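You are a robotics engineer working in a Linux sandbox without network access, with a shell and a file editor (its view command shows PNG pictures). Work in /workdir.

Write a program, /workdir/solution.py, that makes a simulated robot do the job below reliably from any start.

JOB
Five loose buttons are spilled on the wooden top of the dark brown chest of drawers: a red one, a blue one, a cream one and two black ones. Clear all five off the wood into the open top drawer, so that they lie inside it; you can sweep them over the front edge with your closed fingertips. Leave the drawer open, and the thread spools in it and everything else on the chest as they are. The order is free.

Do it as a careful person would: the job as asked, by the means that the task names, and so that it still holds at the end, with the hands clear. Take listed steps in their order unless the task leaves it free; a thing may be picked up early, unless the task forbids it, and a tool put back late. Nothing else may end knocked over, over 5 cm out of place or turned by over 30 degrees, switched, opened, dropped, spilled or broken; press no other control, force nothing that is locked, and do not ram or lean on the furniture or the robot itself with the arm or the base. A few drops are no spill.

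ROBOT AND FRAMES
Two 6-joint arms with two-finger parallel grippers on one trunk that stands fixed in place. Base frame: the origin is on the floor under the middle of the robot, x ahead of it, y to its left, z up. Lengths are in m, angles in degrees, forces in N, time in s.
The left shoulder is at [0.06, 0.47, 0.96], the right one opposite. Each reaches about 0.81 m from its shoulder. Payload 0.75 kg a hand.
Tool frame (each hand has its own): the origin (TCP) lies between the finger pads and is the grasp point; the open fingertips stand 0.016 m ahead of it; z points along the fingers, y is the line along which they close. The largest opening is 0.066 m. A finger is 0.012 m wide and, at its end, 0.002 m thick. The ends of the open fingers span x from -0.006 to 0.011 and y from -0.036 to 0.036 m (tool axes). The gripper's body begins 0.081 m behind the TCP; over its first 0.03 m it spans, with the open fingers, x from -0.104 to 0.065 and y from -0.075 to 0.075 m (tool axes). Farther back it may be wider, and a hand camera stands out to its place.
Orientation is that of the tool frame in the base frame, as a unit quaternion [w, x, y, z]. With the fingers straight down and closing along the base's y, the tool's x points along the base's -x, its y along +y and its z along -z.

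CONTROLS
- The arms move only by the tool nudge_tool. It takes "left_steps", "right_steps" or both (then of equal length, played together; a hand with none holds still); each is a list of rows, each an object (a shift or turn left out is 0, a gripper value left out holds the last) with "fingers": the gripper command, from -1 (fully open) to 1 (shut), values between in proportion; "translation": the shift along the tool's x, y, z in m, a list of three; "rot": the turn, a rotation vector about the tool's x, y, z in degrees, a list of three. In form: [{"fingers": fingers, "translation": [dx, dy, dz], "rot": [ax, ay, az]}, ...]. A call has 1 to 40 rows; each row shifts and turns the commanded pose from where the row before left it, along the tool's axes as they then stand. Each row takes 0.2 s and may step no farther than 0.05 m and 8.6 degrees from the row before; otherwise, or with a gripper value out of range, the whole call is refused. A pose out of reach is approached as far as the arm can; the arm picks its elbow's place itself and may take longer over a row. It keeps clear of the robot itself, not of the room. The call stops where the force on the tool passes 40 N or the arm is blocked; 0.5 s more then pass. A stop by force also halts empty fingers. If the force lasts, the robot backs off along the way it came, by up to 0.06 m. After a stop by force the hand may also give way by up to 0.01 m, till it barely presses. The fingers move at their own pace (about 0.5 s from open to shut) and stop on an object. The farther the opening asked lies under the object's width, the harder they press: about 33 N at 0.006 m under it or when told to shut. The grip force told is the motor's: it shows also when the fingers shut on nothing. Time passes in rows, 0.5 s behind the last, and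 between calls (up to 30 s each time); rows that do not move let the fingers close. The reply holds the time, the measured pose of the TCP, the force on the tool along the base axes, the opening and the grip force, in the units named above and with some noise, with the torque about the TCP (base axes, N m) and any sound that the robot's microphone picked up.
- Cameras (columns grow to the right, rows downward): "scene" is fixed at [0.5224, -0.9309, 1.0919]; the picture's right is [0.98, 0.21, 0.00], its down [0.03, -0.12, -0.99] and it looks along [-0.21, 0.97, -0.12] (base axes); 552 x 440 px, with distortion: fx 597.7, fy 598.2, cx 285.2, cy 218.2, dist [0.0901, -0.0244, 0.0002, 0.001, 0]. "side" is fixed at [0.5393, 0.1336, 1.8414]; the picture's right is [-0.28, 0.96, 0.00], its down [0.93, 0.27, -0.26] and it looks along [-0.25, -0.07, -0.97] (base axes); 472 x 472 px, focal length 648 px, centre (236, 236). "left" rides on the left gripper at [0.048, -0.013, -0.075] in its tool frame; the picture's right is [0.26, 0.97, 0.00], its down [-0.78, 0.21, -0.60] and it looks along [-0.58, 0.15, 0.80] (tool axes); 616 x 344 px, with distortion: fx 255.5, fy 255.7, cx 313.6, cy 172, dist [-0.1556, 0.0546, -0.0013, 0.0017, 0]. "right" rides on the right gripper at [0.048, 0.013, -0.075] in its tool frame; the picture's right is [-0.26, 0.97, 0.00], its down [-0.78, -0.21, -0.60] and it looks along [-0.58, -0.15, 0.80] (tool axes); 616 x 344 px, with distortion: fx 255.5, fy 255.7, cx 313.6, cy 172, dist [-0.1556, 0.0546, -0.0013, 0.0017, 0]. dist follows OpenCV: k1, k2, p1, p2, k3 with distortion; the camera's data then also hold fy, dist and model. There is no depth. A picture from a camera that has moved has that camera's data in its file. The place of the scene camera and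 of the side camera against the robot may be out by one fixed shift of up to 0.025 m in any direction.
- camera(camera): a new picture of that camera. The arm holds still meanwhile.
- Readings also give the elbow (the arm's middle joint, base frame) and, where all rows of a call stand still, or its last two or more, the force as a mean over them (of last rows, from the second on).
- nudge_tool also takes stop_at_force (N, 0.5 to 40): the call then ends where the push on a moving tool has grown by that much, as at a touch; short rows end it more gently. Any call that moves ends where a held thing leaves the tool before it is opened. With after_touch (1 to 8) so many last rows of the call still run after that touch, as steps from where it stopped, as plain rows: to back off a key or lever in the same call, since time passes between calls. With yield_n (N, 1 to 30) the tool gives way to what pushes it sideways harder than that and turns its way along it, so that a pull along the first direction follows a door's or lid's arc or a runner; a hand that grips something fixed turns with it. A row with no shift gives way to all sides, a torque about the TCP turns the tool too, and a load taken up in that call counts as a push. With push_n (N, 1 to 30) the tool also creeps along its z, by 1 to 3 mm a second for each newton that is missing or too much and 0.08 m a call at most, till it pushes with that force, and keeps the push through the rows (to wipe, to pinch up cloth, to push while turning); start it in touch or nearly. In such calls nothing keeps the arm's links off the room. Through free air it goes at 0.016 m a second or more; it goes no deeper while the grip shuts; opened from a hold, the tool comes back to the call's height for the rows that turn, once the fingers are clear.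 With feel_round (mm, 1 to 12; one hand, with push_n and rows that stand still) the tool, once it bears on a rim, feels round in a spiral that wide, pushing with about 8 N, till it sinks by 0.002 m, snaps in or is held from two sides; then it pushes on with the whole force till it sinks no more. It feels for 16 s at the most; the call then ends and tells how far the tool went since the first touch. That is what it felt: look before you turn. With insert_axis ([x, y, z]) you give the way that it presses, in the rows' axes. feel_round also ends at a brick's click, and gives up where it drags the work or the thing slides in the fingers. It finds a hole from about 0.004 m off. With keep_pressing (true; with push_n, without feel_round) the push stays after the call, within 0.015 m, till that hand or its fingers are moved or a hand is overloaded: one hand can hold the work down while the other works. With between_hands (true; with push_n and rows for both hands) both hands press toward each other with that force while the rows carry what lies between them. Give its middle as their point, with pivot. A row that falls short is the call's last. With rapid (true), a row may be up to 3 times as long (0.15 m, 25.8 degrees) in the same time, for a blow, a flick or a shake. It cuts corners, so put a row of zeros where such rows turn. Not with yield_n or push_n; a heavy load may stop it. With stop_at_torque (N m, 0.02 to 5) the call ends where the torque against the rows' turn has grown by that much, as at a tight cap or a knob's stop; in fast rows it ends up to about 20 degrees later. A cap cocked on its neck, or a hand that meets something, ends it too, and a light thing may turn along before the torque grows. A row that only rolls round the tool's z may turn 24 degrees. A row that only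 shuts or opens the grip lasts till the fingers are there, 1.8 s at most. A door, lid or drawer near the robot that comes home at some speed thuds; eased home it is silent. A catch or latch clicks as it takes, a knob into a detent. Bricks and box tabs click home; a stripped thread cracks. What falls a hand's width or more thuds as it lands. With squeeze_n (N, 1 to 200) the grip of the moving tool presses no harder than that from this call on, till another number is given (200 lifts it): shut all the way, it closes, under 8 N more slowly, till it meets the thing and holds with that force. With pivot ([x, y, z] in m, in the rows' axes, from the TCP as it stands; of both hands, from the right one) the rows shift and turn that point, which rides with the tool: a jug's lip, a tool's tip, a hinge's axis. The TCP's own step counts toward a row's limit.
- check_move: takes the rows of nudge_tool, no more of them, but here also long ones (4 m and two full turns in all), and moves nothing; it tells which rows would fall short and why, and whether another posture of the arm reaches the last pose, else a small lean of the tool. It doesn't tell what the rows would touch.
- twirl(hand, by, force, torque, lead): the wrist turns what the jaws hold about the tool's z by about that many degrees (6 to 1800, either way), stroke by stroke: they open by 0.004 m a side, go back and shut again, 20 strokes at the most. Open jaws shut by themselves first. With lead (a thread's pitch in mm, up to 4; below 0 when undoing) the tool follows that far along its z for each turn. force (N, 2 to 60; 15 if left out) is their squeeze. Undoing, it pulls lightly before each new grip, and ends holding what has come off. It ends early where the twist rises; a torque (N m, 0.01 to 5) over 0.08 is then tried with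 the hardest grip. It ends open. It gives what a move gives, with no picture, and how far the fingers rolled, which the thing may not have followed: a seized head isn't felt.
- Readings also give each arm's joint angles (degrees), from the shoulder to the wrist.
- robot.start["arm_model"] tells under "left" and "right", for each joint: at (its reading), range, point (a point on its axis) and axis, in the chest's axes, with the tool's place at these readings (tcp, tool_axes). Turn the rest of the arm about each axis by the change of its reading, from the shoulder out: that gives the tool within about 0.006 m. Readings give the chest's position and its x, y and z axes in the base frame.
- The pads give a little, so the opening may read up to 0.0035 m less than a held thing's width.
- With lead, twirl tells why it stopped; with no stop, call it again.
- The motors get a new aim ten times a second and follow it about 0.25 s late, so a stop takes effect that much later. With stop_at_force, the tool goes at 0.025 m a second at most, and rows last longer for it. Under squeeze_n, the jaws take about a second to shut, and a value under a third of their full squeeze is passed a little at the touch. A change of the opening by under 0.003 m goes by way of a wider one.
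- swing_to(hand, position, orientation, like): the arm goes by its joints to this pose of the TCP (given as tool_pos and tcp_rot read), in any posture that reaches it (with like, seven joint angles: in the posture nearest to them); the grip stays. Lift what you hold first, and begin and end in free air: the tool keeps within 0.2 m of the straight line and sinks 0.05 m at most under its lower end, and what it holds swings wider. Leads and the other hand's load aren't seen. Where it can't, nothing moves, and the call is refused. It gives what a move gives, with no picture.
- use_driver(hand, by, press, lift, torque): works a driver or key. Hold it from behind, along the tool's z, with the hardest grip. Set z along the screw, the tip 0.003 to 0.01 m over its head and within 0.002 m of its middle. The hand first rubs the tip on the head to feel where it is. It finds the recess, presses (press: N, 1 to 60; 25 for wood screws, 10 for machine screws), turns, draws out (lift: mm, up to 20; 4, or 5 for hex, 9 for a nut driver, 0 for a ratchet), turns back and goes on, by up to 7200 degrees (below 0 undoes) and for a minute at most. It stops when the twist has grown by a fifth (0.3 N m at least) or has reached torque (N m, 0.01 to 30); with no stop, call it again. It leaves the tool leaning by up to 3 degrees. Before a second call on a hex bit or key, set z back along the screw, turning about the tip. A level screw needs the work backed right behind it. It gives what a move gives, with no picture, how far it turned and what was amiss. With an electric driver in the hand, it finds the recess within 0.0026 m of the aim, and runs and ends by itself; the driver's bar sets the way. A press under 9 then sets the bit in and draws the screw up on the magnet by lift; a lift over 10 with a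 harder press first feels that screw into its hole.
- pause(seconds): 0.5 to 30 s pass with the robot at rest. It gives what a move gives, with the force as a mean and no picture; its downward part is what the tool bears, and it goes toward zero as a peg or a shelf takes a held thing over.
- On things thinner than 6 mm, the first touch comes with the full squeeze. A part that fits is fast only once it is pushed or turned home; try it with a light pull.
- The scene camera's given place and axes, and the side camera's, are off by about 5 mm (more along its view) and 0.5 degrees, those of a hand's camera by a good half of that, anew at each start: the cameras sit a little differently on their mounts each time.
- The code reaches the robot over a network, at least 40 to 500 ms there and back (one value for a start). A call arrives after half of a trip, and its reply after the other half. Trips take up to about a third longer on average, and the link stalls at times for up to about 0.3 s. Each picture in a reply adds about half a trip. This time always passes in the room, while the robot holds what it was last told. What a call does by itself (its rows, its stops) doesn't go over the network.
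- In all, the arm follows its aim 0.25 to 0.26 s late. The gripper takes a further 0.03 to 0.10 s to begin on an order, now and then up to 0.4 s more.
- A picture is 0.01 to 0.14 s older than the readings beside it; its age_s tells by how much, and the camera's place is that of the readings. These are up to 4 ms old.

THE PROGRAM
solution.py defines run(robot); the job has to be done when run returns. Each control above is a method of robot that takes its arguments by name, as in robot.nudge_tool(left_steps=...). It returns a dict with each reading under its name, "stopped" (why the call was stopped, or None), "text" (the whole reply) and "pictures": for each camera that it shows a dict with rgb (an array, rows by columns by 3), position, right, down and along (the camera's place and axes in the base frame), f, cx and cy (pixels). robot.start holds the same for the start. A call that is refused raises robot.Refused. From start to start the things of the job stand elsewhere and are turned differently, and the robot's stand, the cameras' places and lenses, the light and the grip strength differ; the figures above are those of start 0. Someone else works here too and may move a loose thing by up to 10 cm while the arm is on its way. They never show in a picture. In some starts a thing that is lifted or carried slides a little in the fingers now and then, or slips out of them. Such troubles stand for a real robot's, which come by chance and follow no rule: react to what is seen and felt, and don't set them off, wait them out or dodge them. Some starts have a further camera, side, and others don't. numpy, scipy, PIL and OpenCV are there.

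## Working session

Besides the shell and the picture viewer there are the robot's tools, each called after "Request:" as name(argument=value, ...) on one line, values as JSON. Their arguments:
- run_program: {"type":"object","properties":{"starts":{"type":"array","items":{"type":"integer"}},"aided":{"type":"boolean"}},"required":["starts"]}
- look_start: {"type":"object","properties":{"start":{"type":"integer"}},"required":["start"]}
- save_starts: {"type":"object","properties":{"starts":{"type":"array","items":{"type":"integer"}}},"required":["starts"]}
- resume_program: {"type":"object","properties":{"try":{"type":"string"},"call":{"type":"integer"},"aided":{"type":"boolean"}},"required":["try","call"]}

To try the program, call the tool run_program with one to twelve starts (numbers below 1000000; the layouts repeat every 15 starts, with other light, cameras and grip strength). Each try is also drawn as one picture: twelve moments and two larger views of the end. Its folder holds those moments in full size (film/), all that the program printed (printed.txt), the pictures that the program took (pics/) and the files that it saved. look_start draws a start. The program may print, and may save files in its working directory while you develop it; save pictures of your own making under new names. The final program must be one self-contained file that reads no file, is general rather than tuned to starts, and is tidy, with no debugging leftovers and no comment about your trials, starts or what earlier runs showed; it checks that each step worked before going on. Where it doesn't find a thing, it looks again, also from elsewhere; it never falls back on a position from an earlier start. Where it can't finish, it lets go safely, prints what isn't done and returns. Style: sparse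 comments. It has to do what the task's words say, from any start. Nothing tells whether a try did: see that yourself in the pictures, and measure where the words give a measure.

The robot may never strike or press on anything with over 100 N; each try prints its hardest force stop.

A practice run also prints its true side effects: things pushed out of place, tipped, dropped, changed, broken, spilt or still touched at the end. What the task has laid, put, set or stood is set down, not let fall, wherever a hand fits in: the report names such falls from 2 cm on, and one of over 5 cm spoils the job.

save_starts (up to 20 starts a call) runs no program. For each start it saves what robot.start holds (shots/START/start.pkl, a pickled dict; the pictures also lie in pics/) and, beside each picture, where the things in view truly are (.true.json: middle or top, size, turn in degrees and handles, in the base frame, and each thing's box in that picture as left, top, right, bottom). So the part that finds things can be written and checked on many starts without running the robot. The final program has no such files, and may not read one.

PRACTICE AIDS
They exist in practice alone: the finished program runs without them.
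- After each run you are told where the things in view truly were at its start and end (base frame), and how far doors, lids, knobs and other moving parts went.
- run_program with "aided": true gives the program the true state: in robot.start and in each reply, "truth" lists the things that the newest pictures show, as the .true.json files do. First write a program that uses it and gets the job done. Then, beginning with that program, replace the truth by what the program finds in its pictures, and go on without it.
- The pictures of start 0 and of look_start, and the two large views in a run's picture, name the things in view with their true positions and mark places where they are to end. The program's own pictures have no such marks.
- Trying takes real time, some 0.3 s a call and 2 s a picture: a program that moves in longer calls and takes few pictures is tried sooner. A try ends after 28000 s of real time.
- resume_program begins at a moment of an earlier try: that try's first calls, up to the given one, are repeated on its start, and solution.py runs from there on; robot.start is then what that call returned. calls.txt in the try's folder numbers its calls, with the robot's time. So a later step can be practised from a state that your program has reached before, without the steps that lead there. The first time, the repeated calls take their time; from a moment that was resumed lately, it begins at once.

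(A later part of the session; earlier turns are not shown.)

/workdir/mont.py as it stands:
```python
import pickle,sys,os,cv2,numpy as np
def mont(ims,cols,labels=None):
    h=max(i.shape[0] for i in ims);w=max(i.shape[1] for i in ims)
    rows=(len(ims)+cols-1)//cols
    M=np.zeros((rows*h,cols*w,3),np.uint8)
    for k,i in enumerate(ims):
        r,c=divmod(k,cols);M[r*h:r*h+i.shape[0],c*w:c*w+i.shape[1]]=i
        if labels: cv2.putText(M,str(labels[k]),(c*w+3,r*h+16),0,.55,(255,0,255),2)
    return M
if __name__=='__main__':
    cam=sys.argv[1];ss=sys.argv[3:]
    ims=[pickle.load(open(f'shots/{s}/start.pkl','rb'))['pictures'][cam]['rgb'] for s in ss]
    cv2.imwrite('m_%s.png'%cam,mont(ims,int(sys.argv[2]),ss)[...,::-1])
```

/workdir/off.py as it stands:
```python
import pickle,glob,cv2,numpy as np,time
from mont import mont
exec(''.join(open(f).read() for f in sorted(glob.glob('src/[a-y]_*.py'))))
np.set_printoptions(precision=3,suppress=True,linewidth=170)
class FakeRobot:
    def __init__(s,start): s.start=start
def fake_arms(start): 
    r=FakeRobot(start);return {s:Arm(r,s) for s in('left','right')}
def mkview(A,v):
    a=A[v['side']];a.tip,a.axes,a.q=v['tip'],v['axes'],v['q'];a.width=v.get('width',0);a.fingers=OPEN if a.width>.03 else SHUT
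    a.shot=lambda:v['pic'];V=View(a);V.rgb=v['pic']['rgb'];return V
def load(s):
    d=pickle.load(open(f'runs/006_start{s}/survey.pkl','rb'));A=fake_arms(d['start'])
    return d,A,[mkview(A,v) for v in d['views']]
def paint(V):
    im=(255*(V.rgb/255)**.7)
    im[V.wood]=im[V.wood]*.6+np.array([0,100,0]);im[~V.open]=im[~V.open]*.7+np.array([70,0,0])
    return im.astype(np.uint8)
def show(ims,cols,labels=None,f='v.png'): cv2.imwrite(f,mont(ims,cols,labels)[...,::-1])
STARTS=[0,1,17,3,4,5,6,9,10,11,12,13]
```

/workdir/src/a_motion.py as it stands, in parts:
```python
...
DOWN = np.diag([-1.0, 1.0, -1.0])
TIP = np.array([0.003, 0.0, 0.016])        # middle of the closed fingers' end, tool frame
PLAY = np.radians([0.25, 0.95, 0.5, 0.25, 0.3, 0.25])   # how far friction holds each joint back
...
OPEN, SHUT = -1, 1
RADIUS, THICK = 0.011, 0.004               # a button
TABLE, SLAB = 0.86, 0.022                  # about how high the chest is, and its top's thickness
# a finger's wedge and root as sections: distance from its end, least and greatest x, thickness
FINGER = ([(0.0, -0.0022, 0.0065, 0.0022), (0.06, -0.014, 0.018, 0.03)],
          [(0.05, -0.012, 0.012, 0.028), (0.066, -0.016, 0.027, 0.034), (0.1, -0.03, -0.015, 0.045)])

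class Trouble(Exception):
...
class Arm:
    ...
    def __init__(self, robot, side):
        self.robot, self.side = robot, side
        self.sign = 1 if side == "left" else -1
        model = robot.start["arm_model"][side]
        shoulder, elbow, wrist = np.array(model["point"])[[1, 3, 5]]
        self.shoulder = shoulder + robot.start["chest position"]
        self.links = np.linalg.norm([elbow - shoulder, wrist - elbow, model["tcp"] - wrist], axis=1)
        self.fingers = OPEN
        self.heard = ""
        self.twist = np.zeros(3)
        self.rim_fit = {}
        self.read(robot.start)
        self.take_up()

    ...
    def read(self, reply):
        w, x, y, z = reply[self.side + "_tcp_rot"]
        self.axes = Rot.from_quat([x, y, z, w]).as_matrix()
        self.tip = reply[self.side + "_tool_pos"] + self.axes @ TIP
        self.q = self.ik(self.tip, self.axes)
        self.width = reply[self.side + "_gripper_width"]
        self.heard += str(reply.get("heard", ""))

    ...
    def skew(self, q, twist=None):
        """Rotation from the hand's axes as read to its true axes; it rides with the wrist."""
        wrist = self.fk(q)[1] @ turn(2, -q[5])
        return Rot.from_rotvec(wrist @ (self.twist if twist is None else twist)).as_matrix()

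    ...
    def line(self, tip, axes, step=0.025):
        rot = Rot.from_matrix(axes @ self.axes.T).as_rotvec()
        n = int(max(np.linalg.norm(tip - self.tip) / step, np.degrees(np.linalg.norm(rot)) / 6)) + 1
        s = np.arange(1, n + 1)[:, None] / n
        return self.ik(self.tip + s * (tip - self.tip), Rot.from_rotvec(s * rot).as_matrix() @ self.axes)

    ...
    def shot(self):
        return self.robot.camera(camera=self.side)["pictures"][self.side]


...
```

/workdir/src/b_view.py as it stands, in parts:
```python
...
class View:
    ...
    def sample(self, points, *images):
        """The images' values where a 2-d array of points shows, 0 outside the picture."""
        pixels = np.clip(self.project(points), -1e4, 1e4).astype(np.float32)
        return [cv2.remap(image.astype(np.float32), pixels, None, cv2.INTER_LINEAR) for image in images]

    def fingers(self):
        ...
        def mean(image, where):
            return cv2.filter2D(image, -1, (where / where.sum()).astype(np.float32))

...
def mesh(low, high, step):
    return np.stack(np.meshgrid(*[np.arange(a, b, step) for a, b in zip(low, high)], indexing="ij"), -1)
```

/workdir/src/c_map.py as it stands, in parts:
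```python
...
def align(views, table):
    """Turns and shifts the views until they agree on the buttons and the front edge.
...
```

View /workdir/v.png

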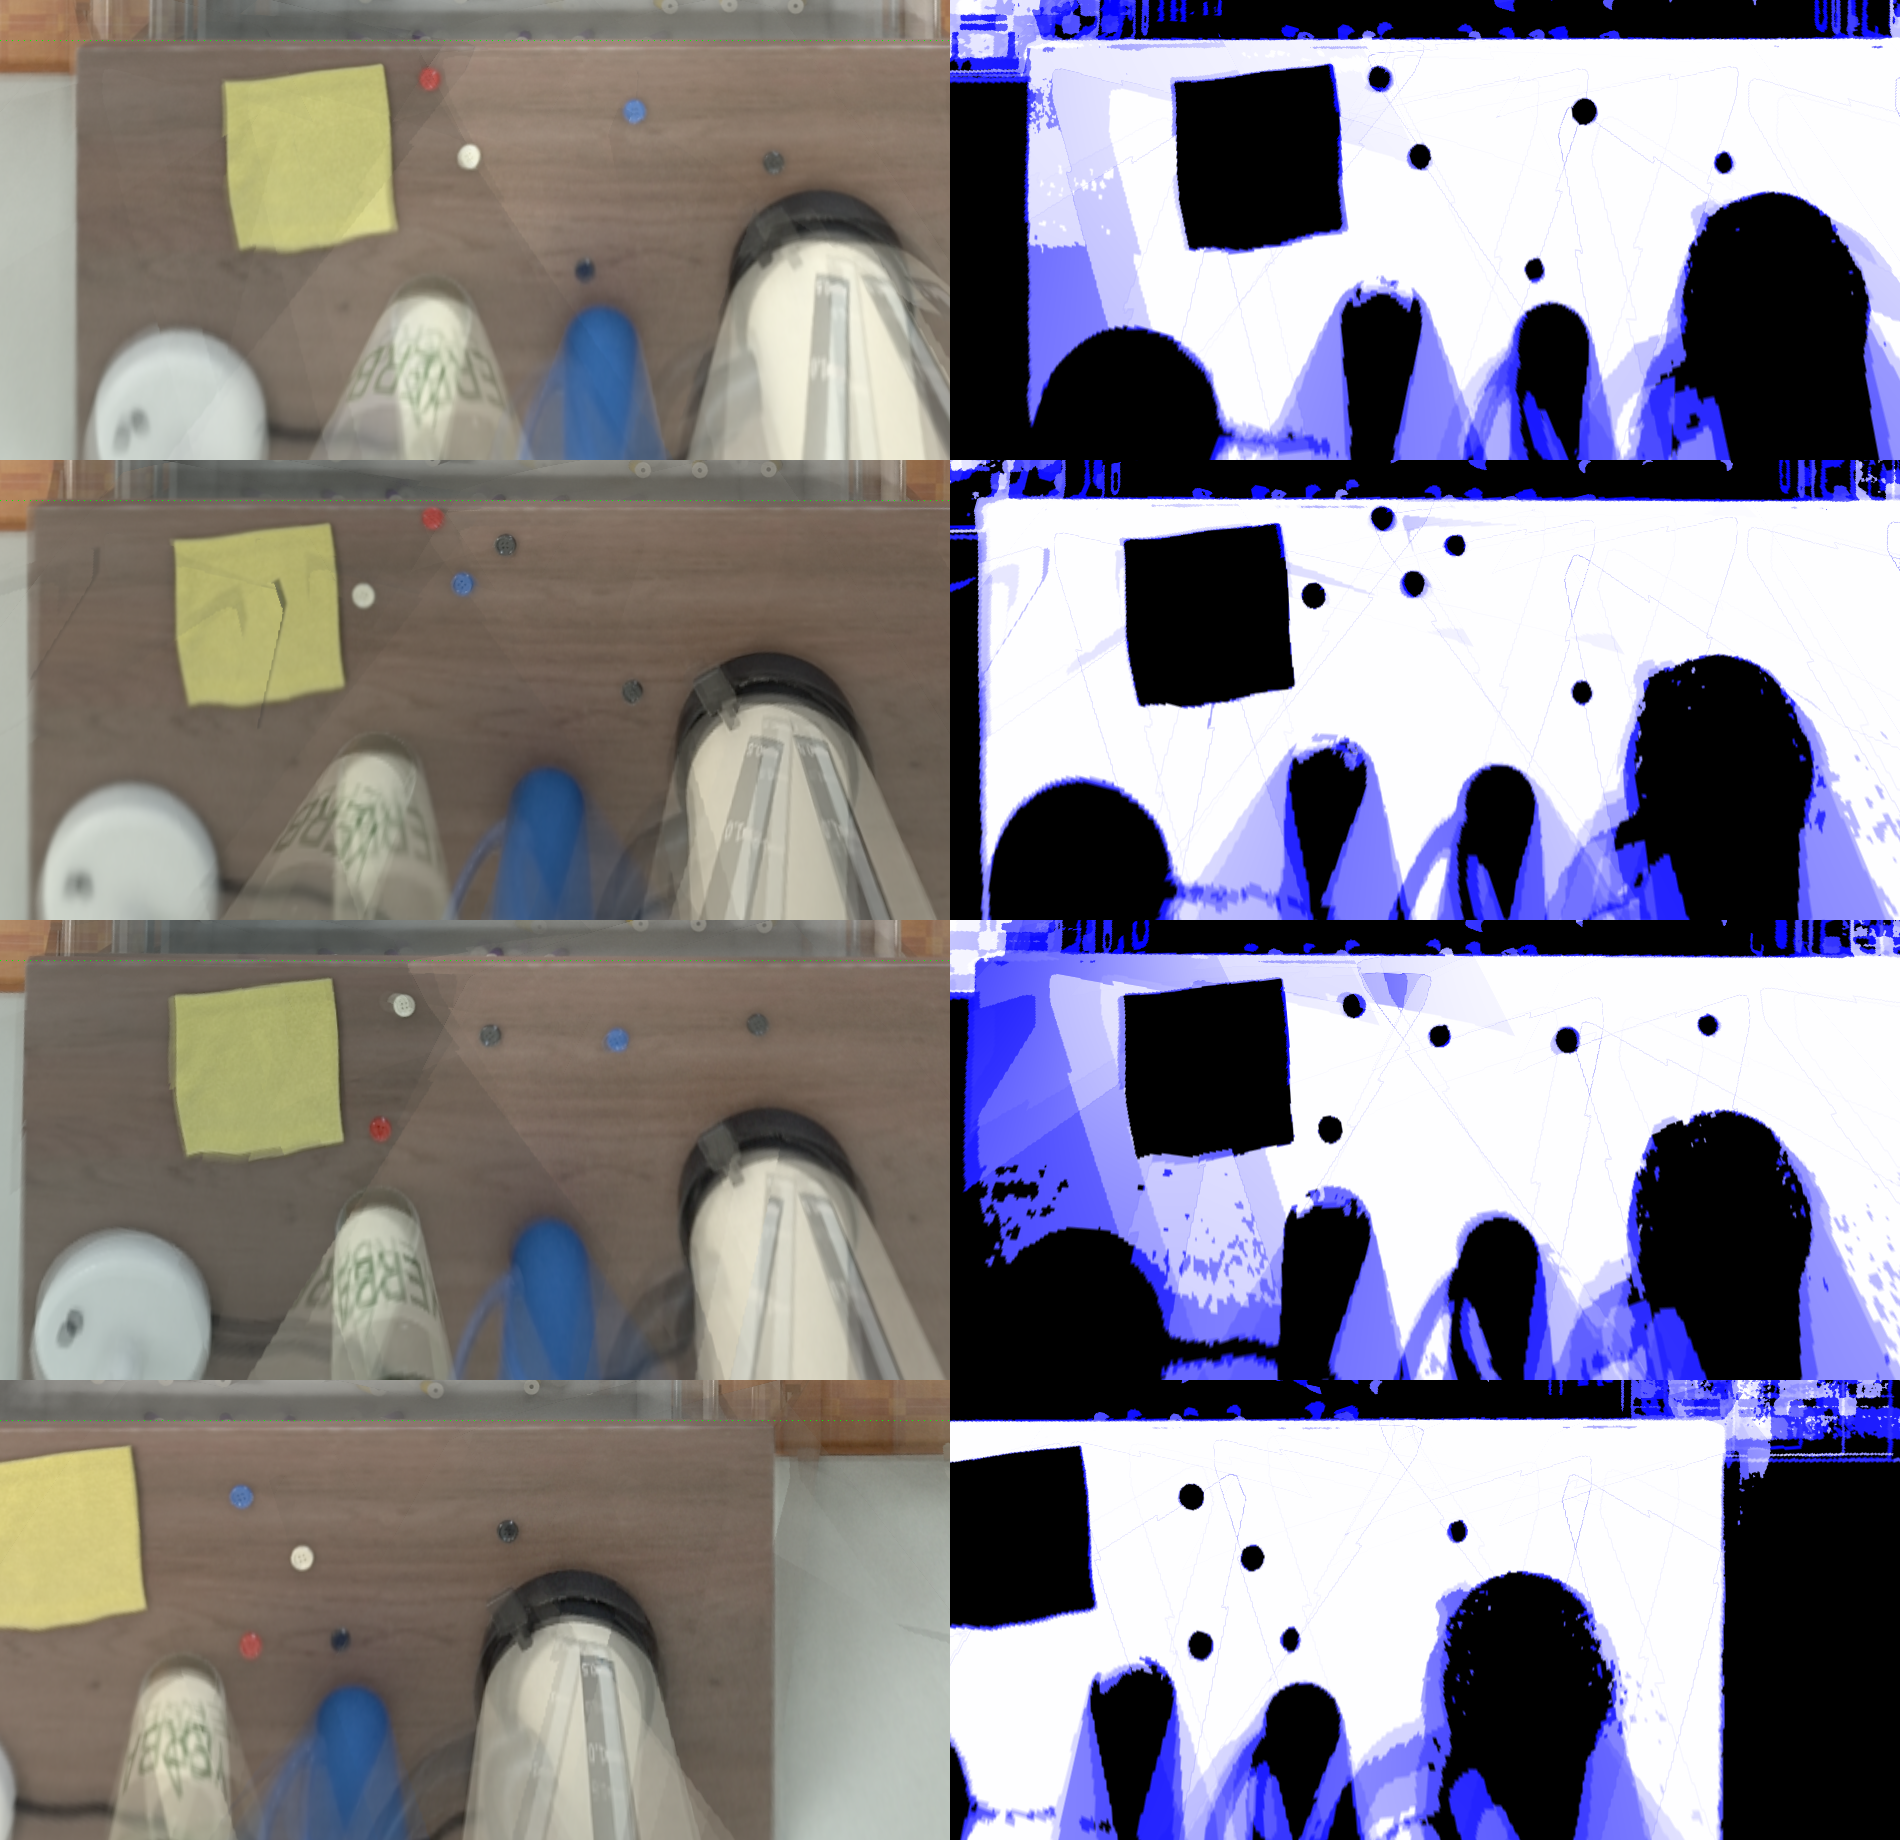

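```bash
cd /workdir && cat > f7.py <<'E'
from off import *
ALL={}
for s in STARTS:
    d,A,V=load(s);z,edge=align(V,TABLE)
    T=np.unique([x['centre'][:2] for x in d['truth'] if x['name']=='button'],axis=0)
    y0=[x for x in d['truth'] if 'inside' in x['name']][0]['top'][1]
    g=mesh((edge[0]-.08,y0-.14),(edge[0]+.21,y0+.14),.001);P=np.dstack([g,np.full(g.shape[:2],z+.002)])
    dist=np.linalg.norm(g[:,:,None]-T,axis=-1)
    for side in('left','right'):
        R={}
        for v in V:
            if v.arm.side!=side:continue
            l=np.log(cv2.GaussianBlur(v.rgb.astype(np.float32),(0,0),.8)+6)
            seen,*c=v.sample(P,v.open,l[...,0]-l[...,1],l[...,1]-l[...,2],l[...,1]);c=np.dstack(c);seen=seen>.99
            R.setdefault('wood',[]).append(c[seen&(g[...,0]>edge[0]+.01)&(dist.min(-1)>.02)])
            R.setdefault('grey',[]).append(c[seen&(g[...,0]<edge[0]-.02)])
            for k in range(len(T)):
                m=seen&(dist[...,k]<.005)
                if m.sum()>60:R.setdefault(k,[]).append(np.median(c[m],0)[None])
        R={k:np.vstack(x) for k,x in R.items()};w=np.median(R['wood'],0)
        f=lambda a:'(%.2f %.2f %.2f)'%tuple(a)
        print(s,side[0],'wood',f(w),'lo %.2f'%(np.percentile(R['wood'][:,0],2)-w[0]),'grey',f(np.median(R['grey'],0)-w),' '.join(f(np.median(R[k],0)-w) for k in R if isinstance(k,int)))
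E
python3 f7.py | sed 's/0\./\./g'
```

```text
0 l wood (.18 .15 4.49) lo -.03 grey (-.18 -.10 .28) (-.21 -.11 -.30) (-.16 -.00 .84) (.76 -.06 -.32)
0 r wood (.19 .16 4.24) lo -.03 grey (-.20 -.12 .24) (-.17 -.01 .95) (-.24 -.11 -.48) (-.62 -.66 .10)
1 l wood (.20 .16 4.35) lo -.02 grey (-.18 -.11 .20) (-.21 -.10 -.24) (-.21 -.10 -.30) (-.54 -.61 .09)
1 r wood (.21 .18 4.26) lo -.04 grey (-.20 -.12 .13) (-.17 -.01 .94) (-.17 -.08 -.09) (.65 -.06 -.15) (-.18 -.10 -.28)
17 l wood (.20 .18 4.32) lo -.04 grey (-.19 -.11 .41) (.81 -.06 -.20) (-.22 -.11 -.26) (-.21 -.10 -.40) (-.58 -.64 .13)
17 r wood (.16 .17 4.18) lo -.05 grey (-.20 -.12 .06) (.89 -.05 -.36) (-.62 -.65 .11) (-.17 -.01 1.01) (-.24 -.12 -.38)
3 l wood (.19 .15 4.24) lo -.03 grey (-.18 -.10 .22) (-.21 -.11 -.25) (-.55 -.62 .11) (.86 -.01 -.37)
3 r wood (.21 .18 4.12) lo -.07 grey (-.20 -.12 .07) (.74 -.08 -.22) (-.22 -.13 -.30) (-.62 -.68 .01) (-.17 -.02 .93)
4 l wood (.18 .16 4.44) lo -.02 grey (-.18 -.11 .10) (-.59 -.64 .04) (-.22 -.12 -.51) (.77 -.07 -.27) (-.16 .00 .96)
4 r wood (.20 .16 4.08) lo -.03 grey (-.21 -.13 .21) (-.17 .00 .95)
5 l wood (.22 .18 4.28) lo -.04 grey (-.19 -.11 .11) (-.56 -.63 .06) (.74 -.05 -.21) (-.17 -.01 .96)
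5 r wood (.21 .19 4.01) lo -.04 grey (-.21 -.12 .18) (.83 -.07 -.27) (-.18 -.01 .97)
6 l wood (.19 .15 4.46) lo -.03 grey (-.18 -.10 .12) (-.21 -.12 -.23) (-.16 -.01 .93) (-.57 -.63 .06)
6 r wood (.12 .13 4.13) lo -.03 grey (-.20 -.12 .23) (-.17 -.02 .98) (.78 .00 -.24)
9 l wood (.17 .15 4.29) lo -.03 grey (-.19 -.11 .36) (-.22 -.10 -.35) (.72 -.05 -.25) (-.22 -.11 -.27) (-.58 -.63 .11) (-.16 .01 .96)
9 r wood (.17 .15 4.06) lo -.02 grey (-.20 -.12 .20) (-.19 -.08 -.45) (-.60 -.65 .12) (-.17 -.00 .98)
10 l wood (.19 .15 4.37) lo -.03 grey (-.19 -.11 .31) (.82 -.06 -.32) (-.58 -.64 .05) (-.16 -.00 .94)
10 r wood (.25 .20 4.18) lo -.02 grey (-.20 -.12 .15) (.92 -.06 -.37) (-.18 -.01 .95)
11 l wood (.18 .16 4.59) lo -.02 grey (-.18 -.10 .14) (.70 -.06 -.30) (-.57 -.63 .02) (-.17 -.02 .93)
11 r wood (.16 .16 4.30) lo -.02 grey (-.19 -.12 .01) (.88 -.05 -.43) (-.17 -.01 .84)
12 l wood (.22 .21 4.37) lo -.04 grey (-.19 -.10 .13) (.76 -.05 -.26) (-.22 -.11 -.32) (-.22 -.10 -.28) (-.61 -.63 .11) (-.17 -.01 .91)
12 r wood (.19 .19 4.17) lo -.03 grey (-.20 -.11 .14) 
13 l wood (.16 .14 4.48) lo -.03 grey (-.17 -.10 .05) 
13 r wood (.21 .17 4.37) lo -.02 grey (-.19 -.11 .33) (-.59 -.64 .10) (-.17 -.00 .89)
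```

```bash
cd /workdir && cat > f8.py <<'E'
from off import *
def st(v):
    l=np.log(cv2.GaussianBlur(v.rgb.astype(np.float32),(0,0),.8)+6);a=l[...,0]-l[...,1];o,t=v.fingers()
    m=(cv2.erode(o,np.ones((15,15),np.uint8))>0)&(l[...,1]<4.4)
    f=np.median(a[m]);return f,np.median(a[(o==0)&(abs(a-f-.21)<.08)]),np.median(l[...,1][m])
for s in STARTS:
    d,A,V=load(s)
    for k in(0,6):
        r=np.array([st(v) for v in V[k:k+6]]);print(s,k,r[:,1].round(2),(r[:,1]-r[:,0]).round(2),r[:,2].mean().round(1))
L=pickle.load(open('runs/007_start3/log.pkl','rb'));d,A,V=load(3)
r=np.array([st(mkview(A,v)) for v in L]);print(r[:,1].round(2),(r[:,1]-r[:,0]).round(2))
E
python3 f8.py | sed 's/0\./\./g'
```

```text
0 0 [.17 .18 .18 .18 .17 .17] [.2  .21 .21 .2  .2  .2 ] 3.9
0 6 [.19 .18 .18 .17 .18 .19] [.21 .21 .21 .22 .22 .21] 3.8
1 0 [.19 .2  .2  .2  .2  .2 ] [.2  .21 .2  .2  .21 .21] 3.8
1 6 [.21 .2  .2  .2  .21 .22] [.2  .2  .2  .19 .2  .2 ] 3.8
17 0 [.19 .2  .2  .2  .2  .2 ] [.2  .21 .21 .19 .21 .2 ] 3.7
17 6 [.17 .15 .15 .14 .16 .17] [.21 .2  .21 .19 .2  .21] 3.7
3 0 [.19 .2  .2  .2  .2  .19] [.2  .21 .2  .2  .21 .2 ] 3.6
3 6 [.21 .2  .2  .19 .2  .21] [.21 .2  .21 .2  .2  .2 ] 3.6
4 0 [.18 .18 .18 .18 .18 .18] [.21 .21 .2  .21 .21 .21] 3.8
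4 6 [.2  .19 .18 .18 .2  .2 ] [.22 .21 .22 .2  .21 .21] 3.7
5 0 [.21 .21 .21 .21 .21 .2 ] [.21 .22 .21 .2  .21 .2 ] 3.7
5 6 [.21 .2  .2  .2  .21 .22] [.2  .2  .2  .19 .21 .21] 3.6
6 0 [.18 .19 .19 .19 .19 .18] [.2  .21 .2  .2  .2  .2 ] 3.8
6 6 [.13 .12 .11 .1  .12 .13] [.21 .21 .21 .2  .21 .21] 3.7
9 0 [.16 .17 .17 .17 .17 .16] [.2  .21 .2  .2  .2  .2 ] 3.7
9 6 [.17 .16 .15 .14 .16 .17] [.2  .2  .2  .19 .2  .2 ] 3.6
10 0 [.18 .19 .19 .19 .19 .18] [.2  .22 .21 .2  .21 .21] 3.8
10 6 [.25 .24 .23 .22 .24 .25] [.21 .21 .21 .19 .21 .21] 3.7
11 0 [.18 .19 .18 .18 .18 .18] [.2  .21 .21 .21 .2  .2 ] 4.0
11 6 [.16 .16 .15 .14 .16 .17] [.21 .21 .2  .19 .21 .21] 3.8
12 0 [.22 .22 .22 .22 .21 .21] [.2 .2 .2 .2 .2 .2] 3.9
12 6 [.19 .18 .18 .17 .19 .2 ] [.21 .2  .2  .19 .2  .2 ] 3.7
13 0 [.16 .16 .18 .18 .17 .16] [.2  .21 .21 .21 .21 .2 ] 3.7
13 6 [.2 .2 .2 .2 .2 .2] [.19 .2  .22 .22 .2  .19] 3.8
[.19 .19 .18 .19 .19 .19 .18 .18 .17 .2  .19 .19 .19 .19 .19 .19 .18] [.21 .21 .21 .21 .21 .2  .2  .2  .2  .21 .2  .2  .21 .21 .21 .21 .21]
```

```bash
cd /workdir && python3 - <<'E'
s=open('src/a_motion.py').read()
s=s.replace('TIP = np.array([0.003, 0.0, 0.016]) ','TIP = np.array([0.005, 0.0, 0.016]) ')
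s=s.replace('''FINGER = ([(0.0, -0.0022, 0.0065, 0.0022), (0.06, -0.014, 0.018, 0.03)],
          [(0.05, -0.012, 0.012, 0.028), (0.066, -0.016, 0.027, 0.034), (0.1, -0.03, -0.015, 0.045)])''','''FINGER = ([(0.0, -0.0043, 0.0043, 0.0022), (0.06, -0.016, 0.016, 0.03)],
          [(0.05, -0.014, 0.01, 0.028), (0.066, -0.018, 0.025, 0.034), (0.1, -0.032, -0.017, 0.045)])''')
s=s.replace('''        self.twist = np.zeros(3)
''','''        self.twist, self.offset = np.zeros(3), np.zeros(3)
''')
open('src/a_motion.py','w').write(s)
s=open('off.py').read()
s=s.replace("a.tip,a.axes,a.q=v['tip'],v['axes'],v['q']","a.tip,a.axes,a.q=v['tip']+v['axes']@(TIP-v.get('TIP',[.003,0,.016])),v['axes'],v['q']")
open('off.py','w').write(s)
E
cat > src/b_view.py <<'E'


# ---------------------------------------------------------------- pictures

def mesh(low, high, step):
    return np.stack(np.meshgrid(*[np.arange(a, b, step) for a, b in zip(low, high)], indexing="ij"), -1)


def at_height(xy, z):
    return np.concatenate([xy, np.full(np.shape(xy)[:-1] + (1,), z)], -1)


class View:
    """A picture of a hand camera. Colours are log ratios, measured against the grey fingers and the wood."""

    def __init__(self, arm):
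        pic = arm.shot()
        self.arm, self.q, self.tip = arm, arm.q, arm.tip
        self.lens = np.array([[pic["f"], 0, pic["cx"]], [0, pic.get("fy", pic["f"]), pic["cy"]], [0, 0, 1.0]])
        self.dist = np.array(pic.get("dist", np.zeros(5)), float)
        self.mount = np.array(pic["position"]) - arm.tip, np.array([pic["right"], pic["down"], pic["along"]]).T
        self.place(np.eye(3), np.zeros(3))
        r, g, b = np.log(cv2.GaussianBlur(pic["rgb"].astype(np.float32), (0, 0), 0.8) + 6).transpose(2, 0, 1)
        outline, ends = self.fingers(r.shape)
        grey = (outline > 0) & (g <= np.percentile(g[outline > 0], 70))
        self.red = r - g - np.median((r - g)[grey])
        brown = (abs(self.red - 0.2) < 0.05) & (outline == 0)
        if brown.sum() < 500:
            brown = outline == 0
        self.yellow, self.light = g - b - np.median((g - b)[brown]), g - np.median(g[brown])
        self.wood = (self.red > 0.11) & (self.red < 0.4) & (self.light < 0.6)
        self.fit_fingers(outline, ends)
        self.wood &= self.seen
        self.place(arm.skew(arm.q), arm.offset)

    def place(self, skew, shift):
        self.position, self.axes = self.tip + shift + skew @ self.mount[0], skew @ self.mount[1]

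    def project(self, points):
        p = (points - self.position) @ self.axes
        depth = np.maximum(p[..., 2], 1e-3)
        x, y = p[..., 0] / depth, p[..., 1] / depth
        k1, k2, p1, p2, k3 = self.dist
        r = x * x + y * y
        gain = 1 + r * (k1 + r * (k2 + r * k3))
        return np.stack([self.lens[0, 2] + self.lens[0, 0] * (x * gain + 2 * p1 * x * y + p2 * (r + 2 * x * x)),
                         self.lens[1, 2] + self.lens[1, 1] * (y * gain + 2 * p2 * x * y + p1 * (r + 2 * y * y))], -1)

    def rays(self, points):
        return (np.reshape(points, (-1, 3)) - self.position) @ self.axes

    def cast(self, rays, z):
        d = rays @ self.axes.T
        return self.position + d * ((z - self.position[2]) / d[..., 2])[..., None]

    def sample(self, points, *images):
        """The images' values where a sheet of points shows, 0 outside the picture."""
        pixels = np.clip(self.project(points), -1e4, 1e4).astype(np.float32)
        return np.array([cv2.remap(image.astype(np.float32), pixels, None, cv2.INTER_LINEAR) for image in images])

    def layers(self, points):
        return self.sample(points, self.seen, self.wood, *[self.seen * c for c in (self.red, self.yellow, self.light)])

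    def fingers(self, shape):
        outline, ends = np.zeros(shape, np.uint8), np.zeros(shape, np.uint8)
        for sign in (-1, 1):
            for part in FINGER:
                points = np.array([[x, sign * (self.arm.width / 2 + y), -h] for h, back, front, thick in part
                                   for x in (back, front) for y in (0, thick)])
                pixels = self.project(self.tip + points @ self.arm.axes.T)
                cv2.fillConvexPoly(outline, cv2.convexHull(np.round(pixels * 8).astype(np.int32)), 1, shift=3)
            end = self.project(self.tip + sign * self.arm.width / 2 * self.arm.axes[:, 1])
            cv2.circle(ends, end.astype(int).tolist(), 70, 1, -1)
        return outline, ends

    def fit_fingers(self, outline, ends):
        """The camera sits a little off on its mount: where the fingers' outline falls shows how."""
        reach, disc = 24, cv2.getStructuringElement(cv2.MORPH_ELLIPSE, (9, 9))
        rim = (cv2.dilate(outline, disc).astype(np.float32) + cv2.erode(outline, disc) - 2 * outline) * ends
        rim -= (rim != 0) * rim[rim != 0].mean()
        behind = np.pad((self.wood | (self.light > 0.15)).astype(np.float32), reach, "edge")
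        grip, fits = self.arm.fingers, self.arm.outline_fits
        fits[grip] = fits.get(grip, 0) + cv2.matchTemplate(behind, rim, cv2.TM_CCORR)
        self.slip = np.array(cv2.minMaxLoc(fits[grip])[3]) - reach
        outline = ndi.shift(outline, self.slip[::-1], order=0, mode="nearest")
        self.seen = ndi.distance_transform_edt(outline == 0) > np.where(ends, 3 if grip == SHUT else 6, 10)
        place, axes = self.mount
        self.mount = place + axes[:, :2] @ self.slip * (place @ axes[:, 2]) / self.lens[0, 0], axes

    def edge_rays(self, table):
        """Rays to the line where the grey of the drawer meets the wood of the top."""
        plane = at_height(mesh((0.2, -0.6), (0.6, 0.6), 0.001)[:, ::10], table)
        grey = self.seen & (abs(self.red) < 0.1) & (abs(self.yellow) < 0.3)
        behind, before = ndi.uniform_filter1d(self.sample(plane, self.wood, grey), 24, 1)
        step = np.minimum(behind[24:], before[:-24])
        column = np.nonzero(step.max(0) > 0.85)[0]
        if len(column) < 8:
            return self.rays([])
        points = plane[step.argmax(0)[column] + 12, column]
        fits = [points[:, 0] - slope * points[:, 1] for slope in np.arange(-0.25, 0.25, 0.01)]
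        inside = max((abs(x - np.median(x)) < 0.003 for x in fits), key=np.sum)
        return self.rays([p.mean(0) for p in np.array_split(points[inside], 4)] if inside.sum() >= 8 else [])


class Button:
    def __init__(self, at, colour, score):
        self.at, self.colour, self.score = at, colour, score
        self.moved, self.tries = False, 0


def find_buttons(grid, layers, least_shown, least_score=0.62):
    """Discs of a button's size with wood around them, in layers sampled on a grid of 1 mm."""
    seen, wood, red, yellow, light = layers
    r = np.hypot(*np.mgrid[-18:19, -18:19]) / 1000

    def mean(image, where):
        return cv2.filter2D(image, -1, (where / where.sum()).astype(np.float32), borderType=cv2.BORDER_CONSTANT)

    def share(where):
        return mean(wood, where) / (mean(seen, where) + 1e-6)

    disc, ring = r <= RADIUS, (r > RADIUS) & (r <= RADIUS + 0.006)
    score = (1 - share(disc)) * share(ring) * (np.minimum(mean(seen, disc), mean(seen, ring)) > least_shown)
    peaks = (score > least_score) & (score == ndi.maximum_filter(score, 19))
    peaks &= (share(r <= 0.8 * RADIUS) < 0.2) & (share(ring) > 0.75)
    found = []
    for i, j in np.argwhere(peaks):
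        near = np.s_[max(i - 8, 0):i + 9, max(j - 8, 0):j + 9]
        core = (np.linalg.norm(grid[near] - grid[i, j], axis=-1) < 0.008) & (seen[near] > 0.9)
        if core.any() and all(np.linalg.norm(grid[i, j] - b.at) > RADIUS for b in found):
            hue = [np.median(c[near][core]) for c in (red, light, -yellow)]
            colour = "red" if hue[0] > 0.4 else "cream" if hue[1] > 0.5 else "blue" if hue[2] > 0.42 else "black"
            weight = np.maximum(score[near] - score[i, j] + 0.04, 0)[..., None]
            found.append(Button((grid[near] * weight).sum((0, 1)) / weight.sum(), colour, score[i, j]))
    return sorted(found, key=lambda b: -b.score)
E
sed -i 's/self.rim_fit = {}/self.outline_fits = {}/' src/a_motion.py; sed -i 's/V.open/V.seen/g' off.py
cat > src/c_map.py <<'E'


# ---------------------------------------------------------------- the chest's top

class Top:
    """A map of the chest's top from a round of views: its edge, the buttons, and what is in the way."""

    def __init__(self, views, before=None):
        self.align(views, before)
        fine = mesh((self.edge(0) - 0.03, -0.55), (self.edge(0) + 0.37, 0.55), 0.001)
        plane = at_height(fine, self.z + THICK / 2)
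        layers, weights = 0, 0
        for view in views:
            weight = (0.3 / np.linalg.norm(plane - view.position, axis=-1).astype(np.float32)) ** 4
            own = view.layers(plane) * weight
            layers, weights = layers + own, weights + own[0]
        layers = layers / np.maximum(weights, 1e-3)
        self.buttons = find_buttons(fine, layers * self.covers(fine), 0.45)
        self.grid = fine[::5, ::5]
        self.find_obstacles(views, layers[:, ::5, ::5])
        self.find_clutter(views)

    def edge(self, y):
        return self.line[0] + self.line[1] * y

    def covers(self, xy):
        return xy[..., 0] > self.edge(xy[..., 1]) + 0.002

    def align(self, views, before):
        """Turns and shifts the views until they agree on the buttons and the front edge."""
        arms = list(dict.fromkeys(v.arm for v in views))
        z = before.z if before else TABLE
        area = mesh((0.28, -0.5), (0.76, 0.5), 0.001)
        marks = [find_buttons(area, v.layers(at_height(area, z + THICK / 2)), 0.85) for v in views]
        spots = [v.rays([[*b.at, z + THICK / 2] for b in m]) for v, m in zip(views, marks)]
        edges = [v.edge_rays(z) for v in views]
        if sum(len(e) > 0 for e in edges) < 2:
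            raise Trouble("the chest's front edge is not in view")
        owner = np.repeat(np.arange(len(views)), [len(m) for m in marks])
        colour = np.array([b.colour for m in marks for b in m], str)

        def lay(p):
            per_arm, per_view = p[3:3 + 6 * len(arms)].reshape(-1, 6), p[3 + 6 * len(arms):].reshape(-1, 3)
            for v, own in zip(views, per_view):
                common = per_arm[arms.index(v.arm)]
                v.place(v.arm.skew(v.q, common[:3] + own), common[3:])
            rim = np.vstack([v.cast(e, p[0] - SLAB * (v.position[0] < p[1])) for v, e in zip(views, edges)])
            return np.vstack([v.cast(s, p[0] + THICK / 2) for v, s in zip(views, spots)])[:, :2], rim

        def misfit(p):
            at, rim = lay(p)
            errors = np.r_[(at - share @ at).ravel(), rim[:, 0] - p[1] - p[2] * rim[:, 1]] / 0.0015
            return np.r_[errors / (1 + (errors / soft) ** 2) ** 0.25, (p - guess) / spread]

        guess = np.r_[z, 0.4, 0.0, np.ravel([[a.twist, a.offset] for a in arms]), np.zeros(3 * len(views))]
        spread = np.r_[0.006, 1.0, 0.02, np.tile([0.07] * 3 + [0.004] * 3, len(arms)), np.full(3 * len(views), 0.012)]
        if before:
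            guess[1:3] = before.line
            spread[:3 + 6 * len(arms)] = np.r_[0.001, 0.002, 0.004, np.tile([0.01] * 3 + [0.002] * 3, len(arms))]
        p = guess
        for near, near_black, soft in ((0.04 if before else 0.12, 0.0, 5.0), (0.03, 0.012, 2.0), (0.012, 0.012, 1.0)):
            at = lay(p)[0]
            same = np.linalg.norm(at[:, None] - at, axis=-1) < np.where(colour == "black", near_black, near)
            same = same & (colour[:, None] == colour) & (owner[:, None] != owner) | np.eye(len(at), dtype=bool)
            share = same / same.sum(1, keepdims=True)
            p = least_squares(misfit, p, x_scale=spread.clip(max=0.02), max_nfev=12).x
        lay(p)
        self.z, self.line = p[0], p[1:3]
        for i, arm in enumerate(arms):
            arm.twist, arm.offset = p[3 + 6 * i:6 + 6 * i], p[6 + 6 * i:9 + 6 * i]

    def find_obstacles(self, views, layers):
        """What hides the wood stands on it, but for the cloth; dark parts that stick out are found in space."""
        seen, wood, red, yellow, light = layers
        ahead = self.grid[..., 0] < self.edge(self.grid[..., 1]) + 0.006
        free = (wood > 0.25) | ahead
        for button in self.buttons:
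            free |= np.linalg.norm(self.grid - button.at, axis=-1) < RADIUS + 0.006
        blocked = ndi.binary_opening(ndi.binary_closing(np.pad(~free, 3, "edge"), iterations=2), iterations=1)[3:-3, 3:-3]
        cloth = ndi.binary_dilation(ndi.binary_opening((yellow > 0.35) & (red < 0.11), iterations=2), iterations=3)
        tall = ndi.binary_opening(blocked & ~cloth, iterations=1, border_value=1)
        self.room = ndi.distance_transform_edt(~blocked) * CELL
        self.levels = self.z + np.arange(0.005, 0.3, CELL)
        solid = np.repeat(tall[..., None], len(self.levels), 2)
        beside = ~tall & (ndi.distance_transform_edt(~tall) * CELL < 0.065) & ~ahead
        points = np.stack([at_height(self.grid[beside], z) for z in self.levels], 1)
        shown, through, dark = sum(
            v.sample(points, v.seen, ndi.binary_erosion(v.wood, iterations=2),
                     v.seen & ~v.wood & (v.light < 0.4) & (abs(v.yellow) < 0.35) & (v.red < 0.4)) for v in views)
        solid[beside] = (through < 0.5) & (shown > 1.5) & (dark > 0.7 * shown)
        solid[..., -1] |= self.grid[..., 0] > self.edge(self.grid[..., 1]) + 0.13
        self.solid = solid
        self.space = ndi.distance_transform_edt(~solid) * CELL

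    def find_clutter(self, views):
        """How much lies in the drawer, or how little of it is there, under each place of the edge."""
        z = self.z - SPOOL_DEPTH
        plane = at_height(mesh((self.edge(0) - 0.07, -0.55), (self.edge(0) + 0.02, 0.55), CELL), z)
        plain, shown = 0, 0
        for view in views:
            seen, _, red, yellow, light = view.layers(plane)
            rays = view.rays(plane)
            passes = np.maximum(view.cast(rays, self.z), view.cast(rays, self.z - SLAB)).reshape(plane.shape)
            seen = (seen > 0.99) & (passes[..., 0] < self.edge(passes[..., 1]) - 0.004)
            grey = seen & (abs(red) < 0.06)
            if grey.sum() > 50:
                usual = ndi.median_filter(np.where(grey, light, np.median(light[grey])), (1, 25))
                plain = plain + (grey & (abs(yellow - np.median(yellow[grey])) < 0.06) & (light < usual + 0.2))
                shown = shown + seen
        self.odd = odd = np.where(shown > 0, (shown - plain) / np.maximum(shown, 1), 0.3)
        self.clutter = ndi.gaussian_filter1d(ndi.maximum_filter1d(ndi.uniform_filter(odd, 4).max(0), 11), 3)
E
sed -i 's/^TABLE, SLAB = .*/TABLE, SLAB, SPOOL_DEPTH = 0.86, 0.022, 0.175   # about: the top'"'"'s height, its thickness, the spools below it\nCELL = 0.005/' src/a_motion.py
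cat > f9.py <<'E'
from off import *
import sys
ims=[];TOPS={}
for s in STARTS:
    d,A,V=load(s);t=time.time();T=Top(V);t=time.time()-t
    B=np.unique([x['centre'][:2] for x in d['truth'] if x['name']=='button'],axis=0);e=[x for x in d['truth'] if 'inside' in x['name']][0]['top'][0]-.037
    print(s,'t%.1f z%.4f edge%+.1f'%(t,T.z,(T.line[0]-e)*1e3),' '.join('%s %.2f %s'%(b.colour[:3],b.score,((b.at-B[np.linalg.norm(B-b.at,axis=1).argmin()])*1e3).round().astype(int)) for b in T.buttons))
    im=np.zeros(T.room.shape+(3,),np.uint8);im[T.room>0]=90
    S=T.solid[...,:-1];h=np.where(S.any(2),S.argmax(2),0);o=S.any(2)&~S.all(2)
    im[S.all(2)]=(0,0,200);im[o]=np.c_[255+0*h[o],np.clip(h[o]*8,0,255),0*h[o]]
    im=np.vstack([np.dstack([T.odd*255]*3).astype(np.uint8),np.tile((T.clutter.clip(0,1)*255).astype(np.uint8)[None,:,None],(4,1,3)),im])
    ims.append(cv2.resize(im,None,fx=2.8,fy=2.8,interpolation=0))
show(ims,3,STARTS)
E
python3 f9.py
```

```text
0 t4.5 z0.8611 edge-2.0 cre 0.89 [-1  3] bla 0.88 [-1  1] bla 0.84 [-2  0] red 0.80 [-2  1]
1 t4.3 z0.8613 edge-3.4 bla 0.88 [-2 -5] cre 0.88 [-3 -4] bla 0.86 [-3 -4] red 0.80 [-5 -3]
17 t4.0 z0.8577 edge-1.9 bla 0.90 [ 0 -7] bla 0.84 [ 3 -6] cre 0.84 [-2 -5] red 0.76 [-1 -6]
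3 t4.3 z0.8607 edge-3.2 bla 0.89 [-2  0] bla 0.82 [0 3] cre 0.75 [-2  2]
4 t4.0 z0.8625 edge-2.7 bla 0.87 [-2  0] bla 0.83 [-3 -1] blu 0.82 [-3  0] cre 0.82 [-1  1]
5 t4.0 z0.8579 edge-1.2 cre 0.86 [ 0 -4] bla 0.83 [ 0 -3] bla 0.81 [ 0 -3] red 0.76 [-2 -2]
6 t4.1 z0.8618 edge-4.6 bla 0.87 [-3  1] bla 0.85 [-4  0] cre 0.77 [-4  3]
9 t4.4 z0.8630 edge-5.6 bla 0.91 [-4 -2] bla 0.90 [-4 -2] cre 0.78 [-3 -1]
10 t4.1 z0.8583 edge-1.4 cre 0.85 [ 0 -2] bla 0.82 [1 1] bla 0.81 [ 1 -1] blu 0.78 [ 1 -1] red 0.76 [0 0]
11 t4.0 z0.8589 edge-1.6 bla 0.83 [-2  3] cre 0.80 [-2  3] bla 0.77 [-3  2]
12 t4.3 z0.8573 edge-2.2 bla 0.86 [-1 -2] bla 0.84 [-2 -3] cre 0.83 [-2 -3] blu 0.79 [-2 -3]
13 t3.9 z0.8597 edge-1.3 cre 0.81 [1 2] bla 0.81 [0 2] bla 0.80 [0 3]
```

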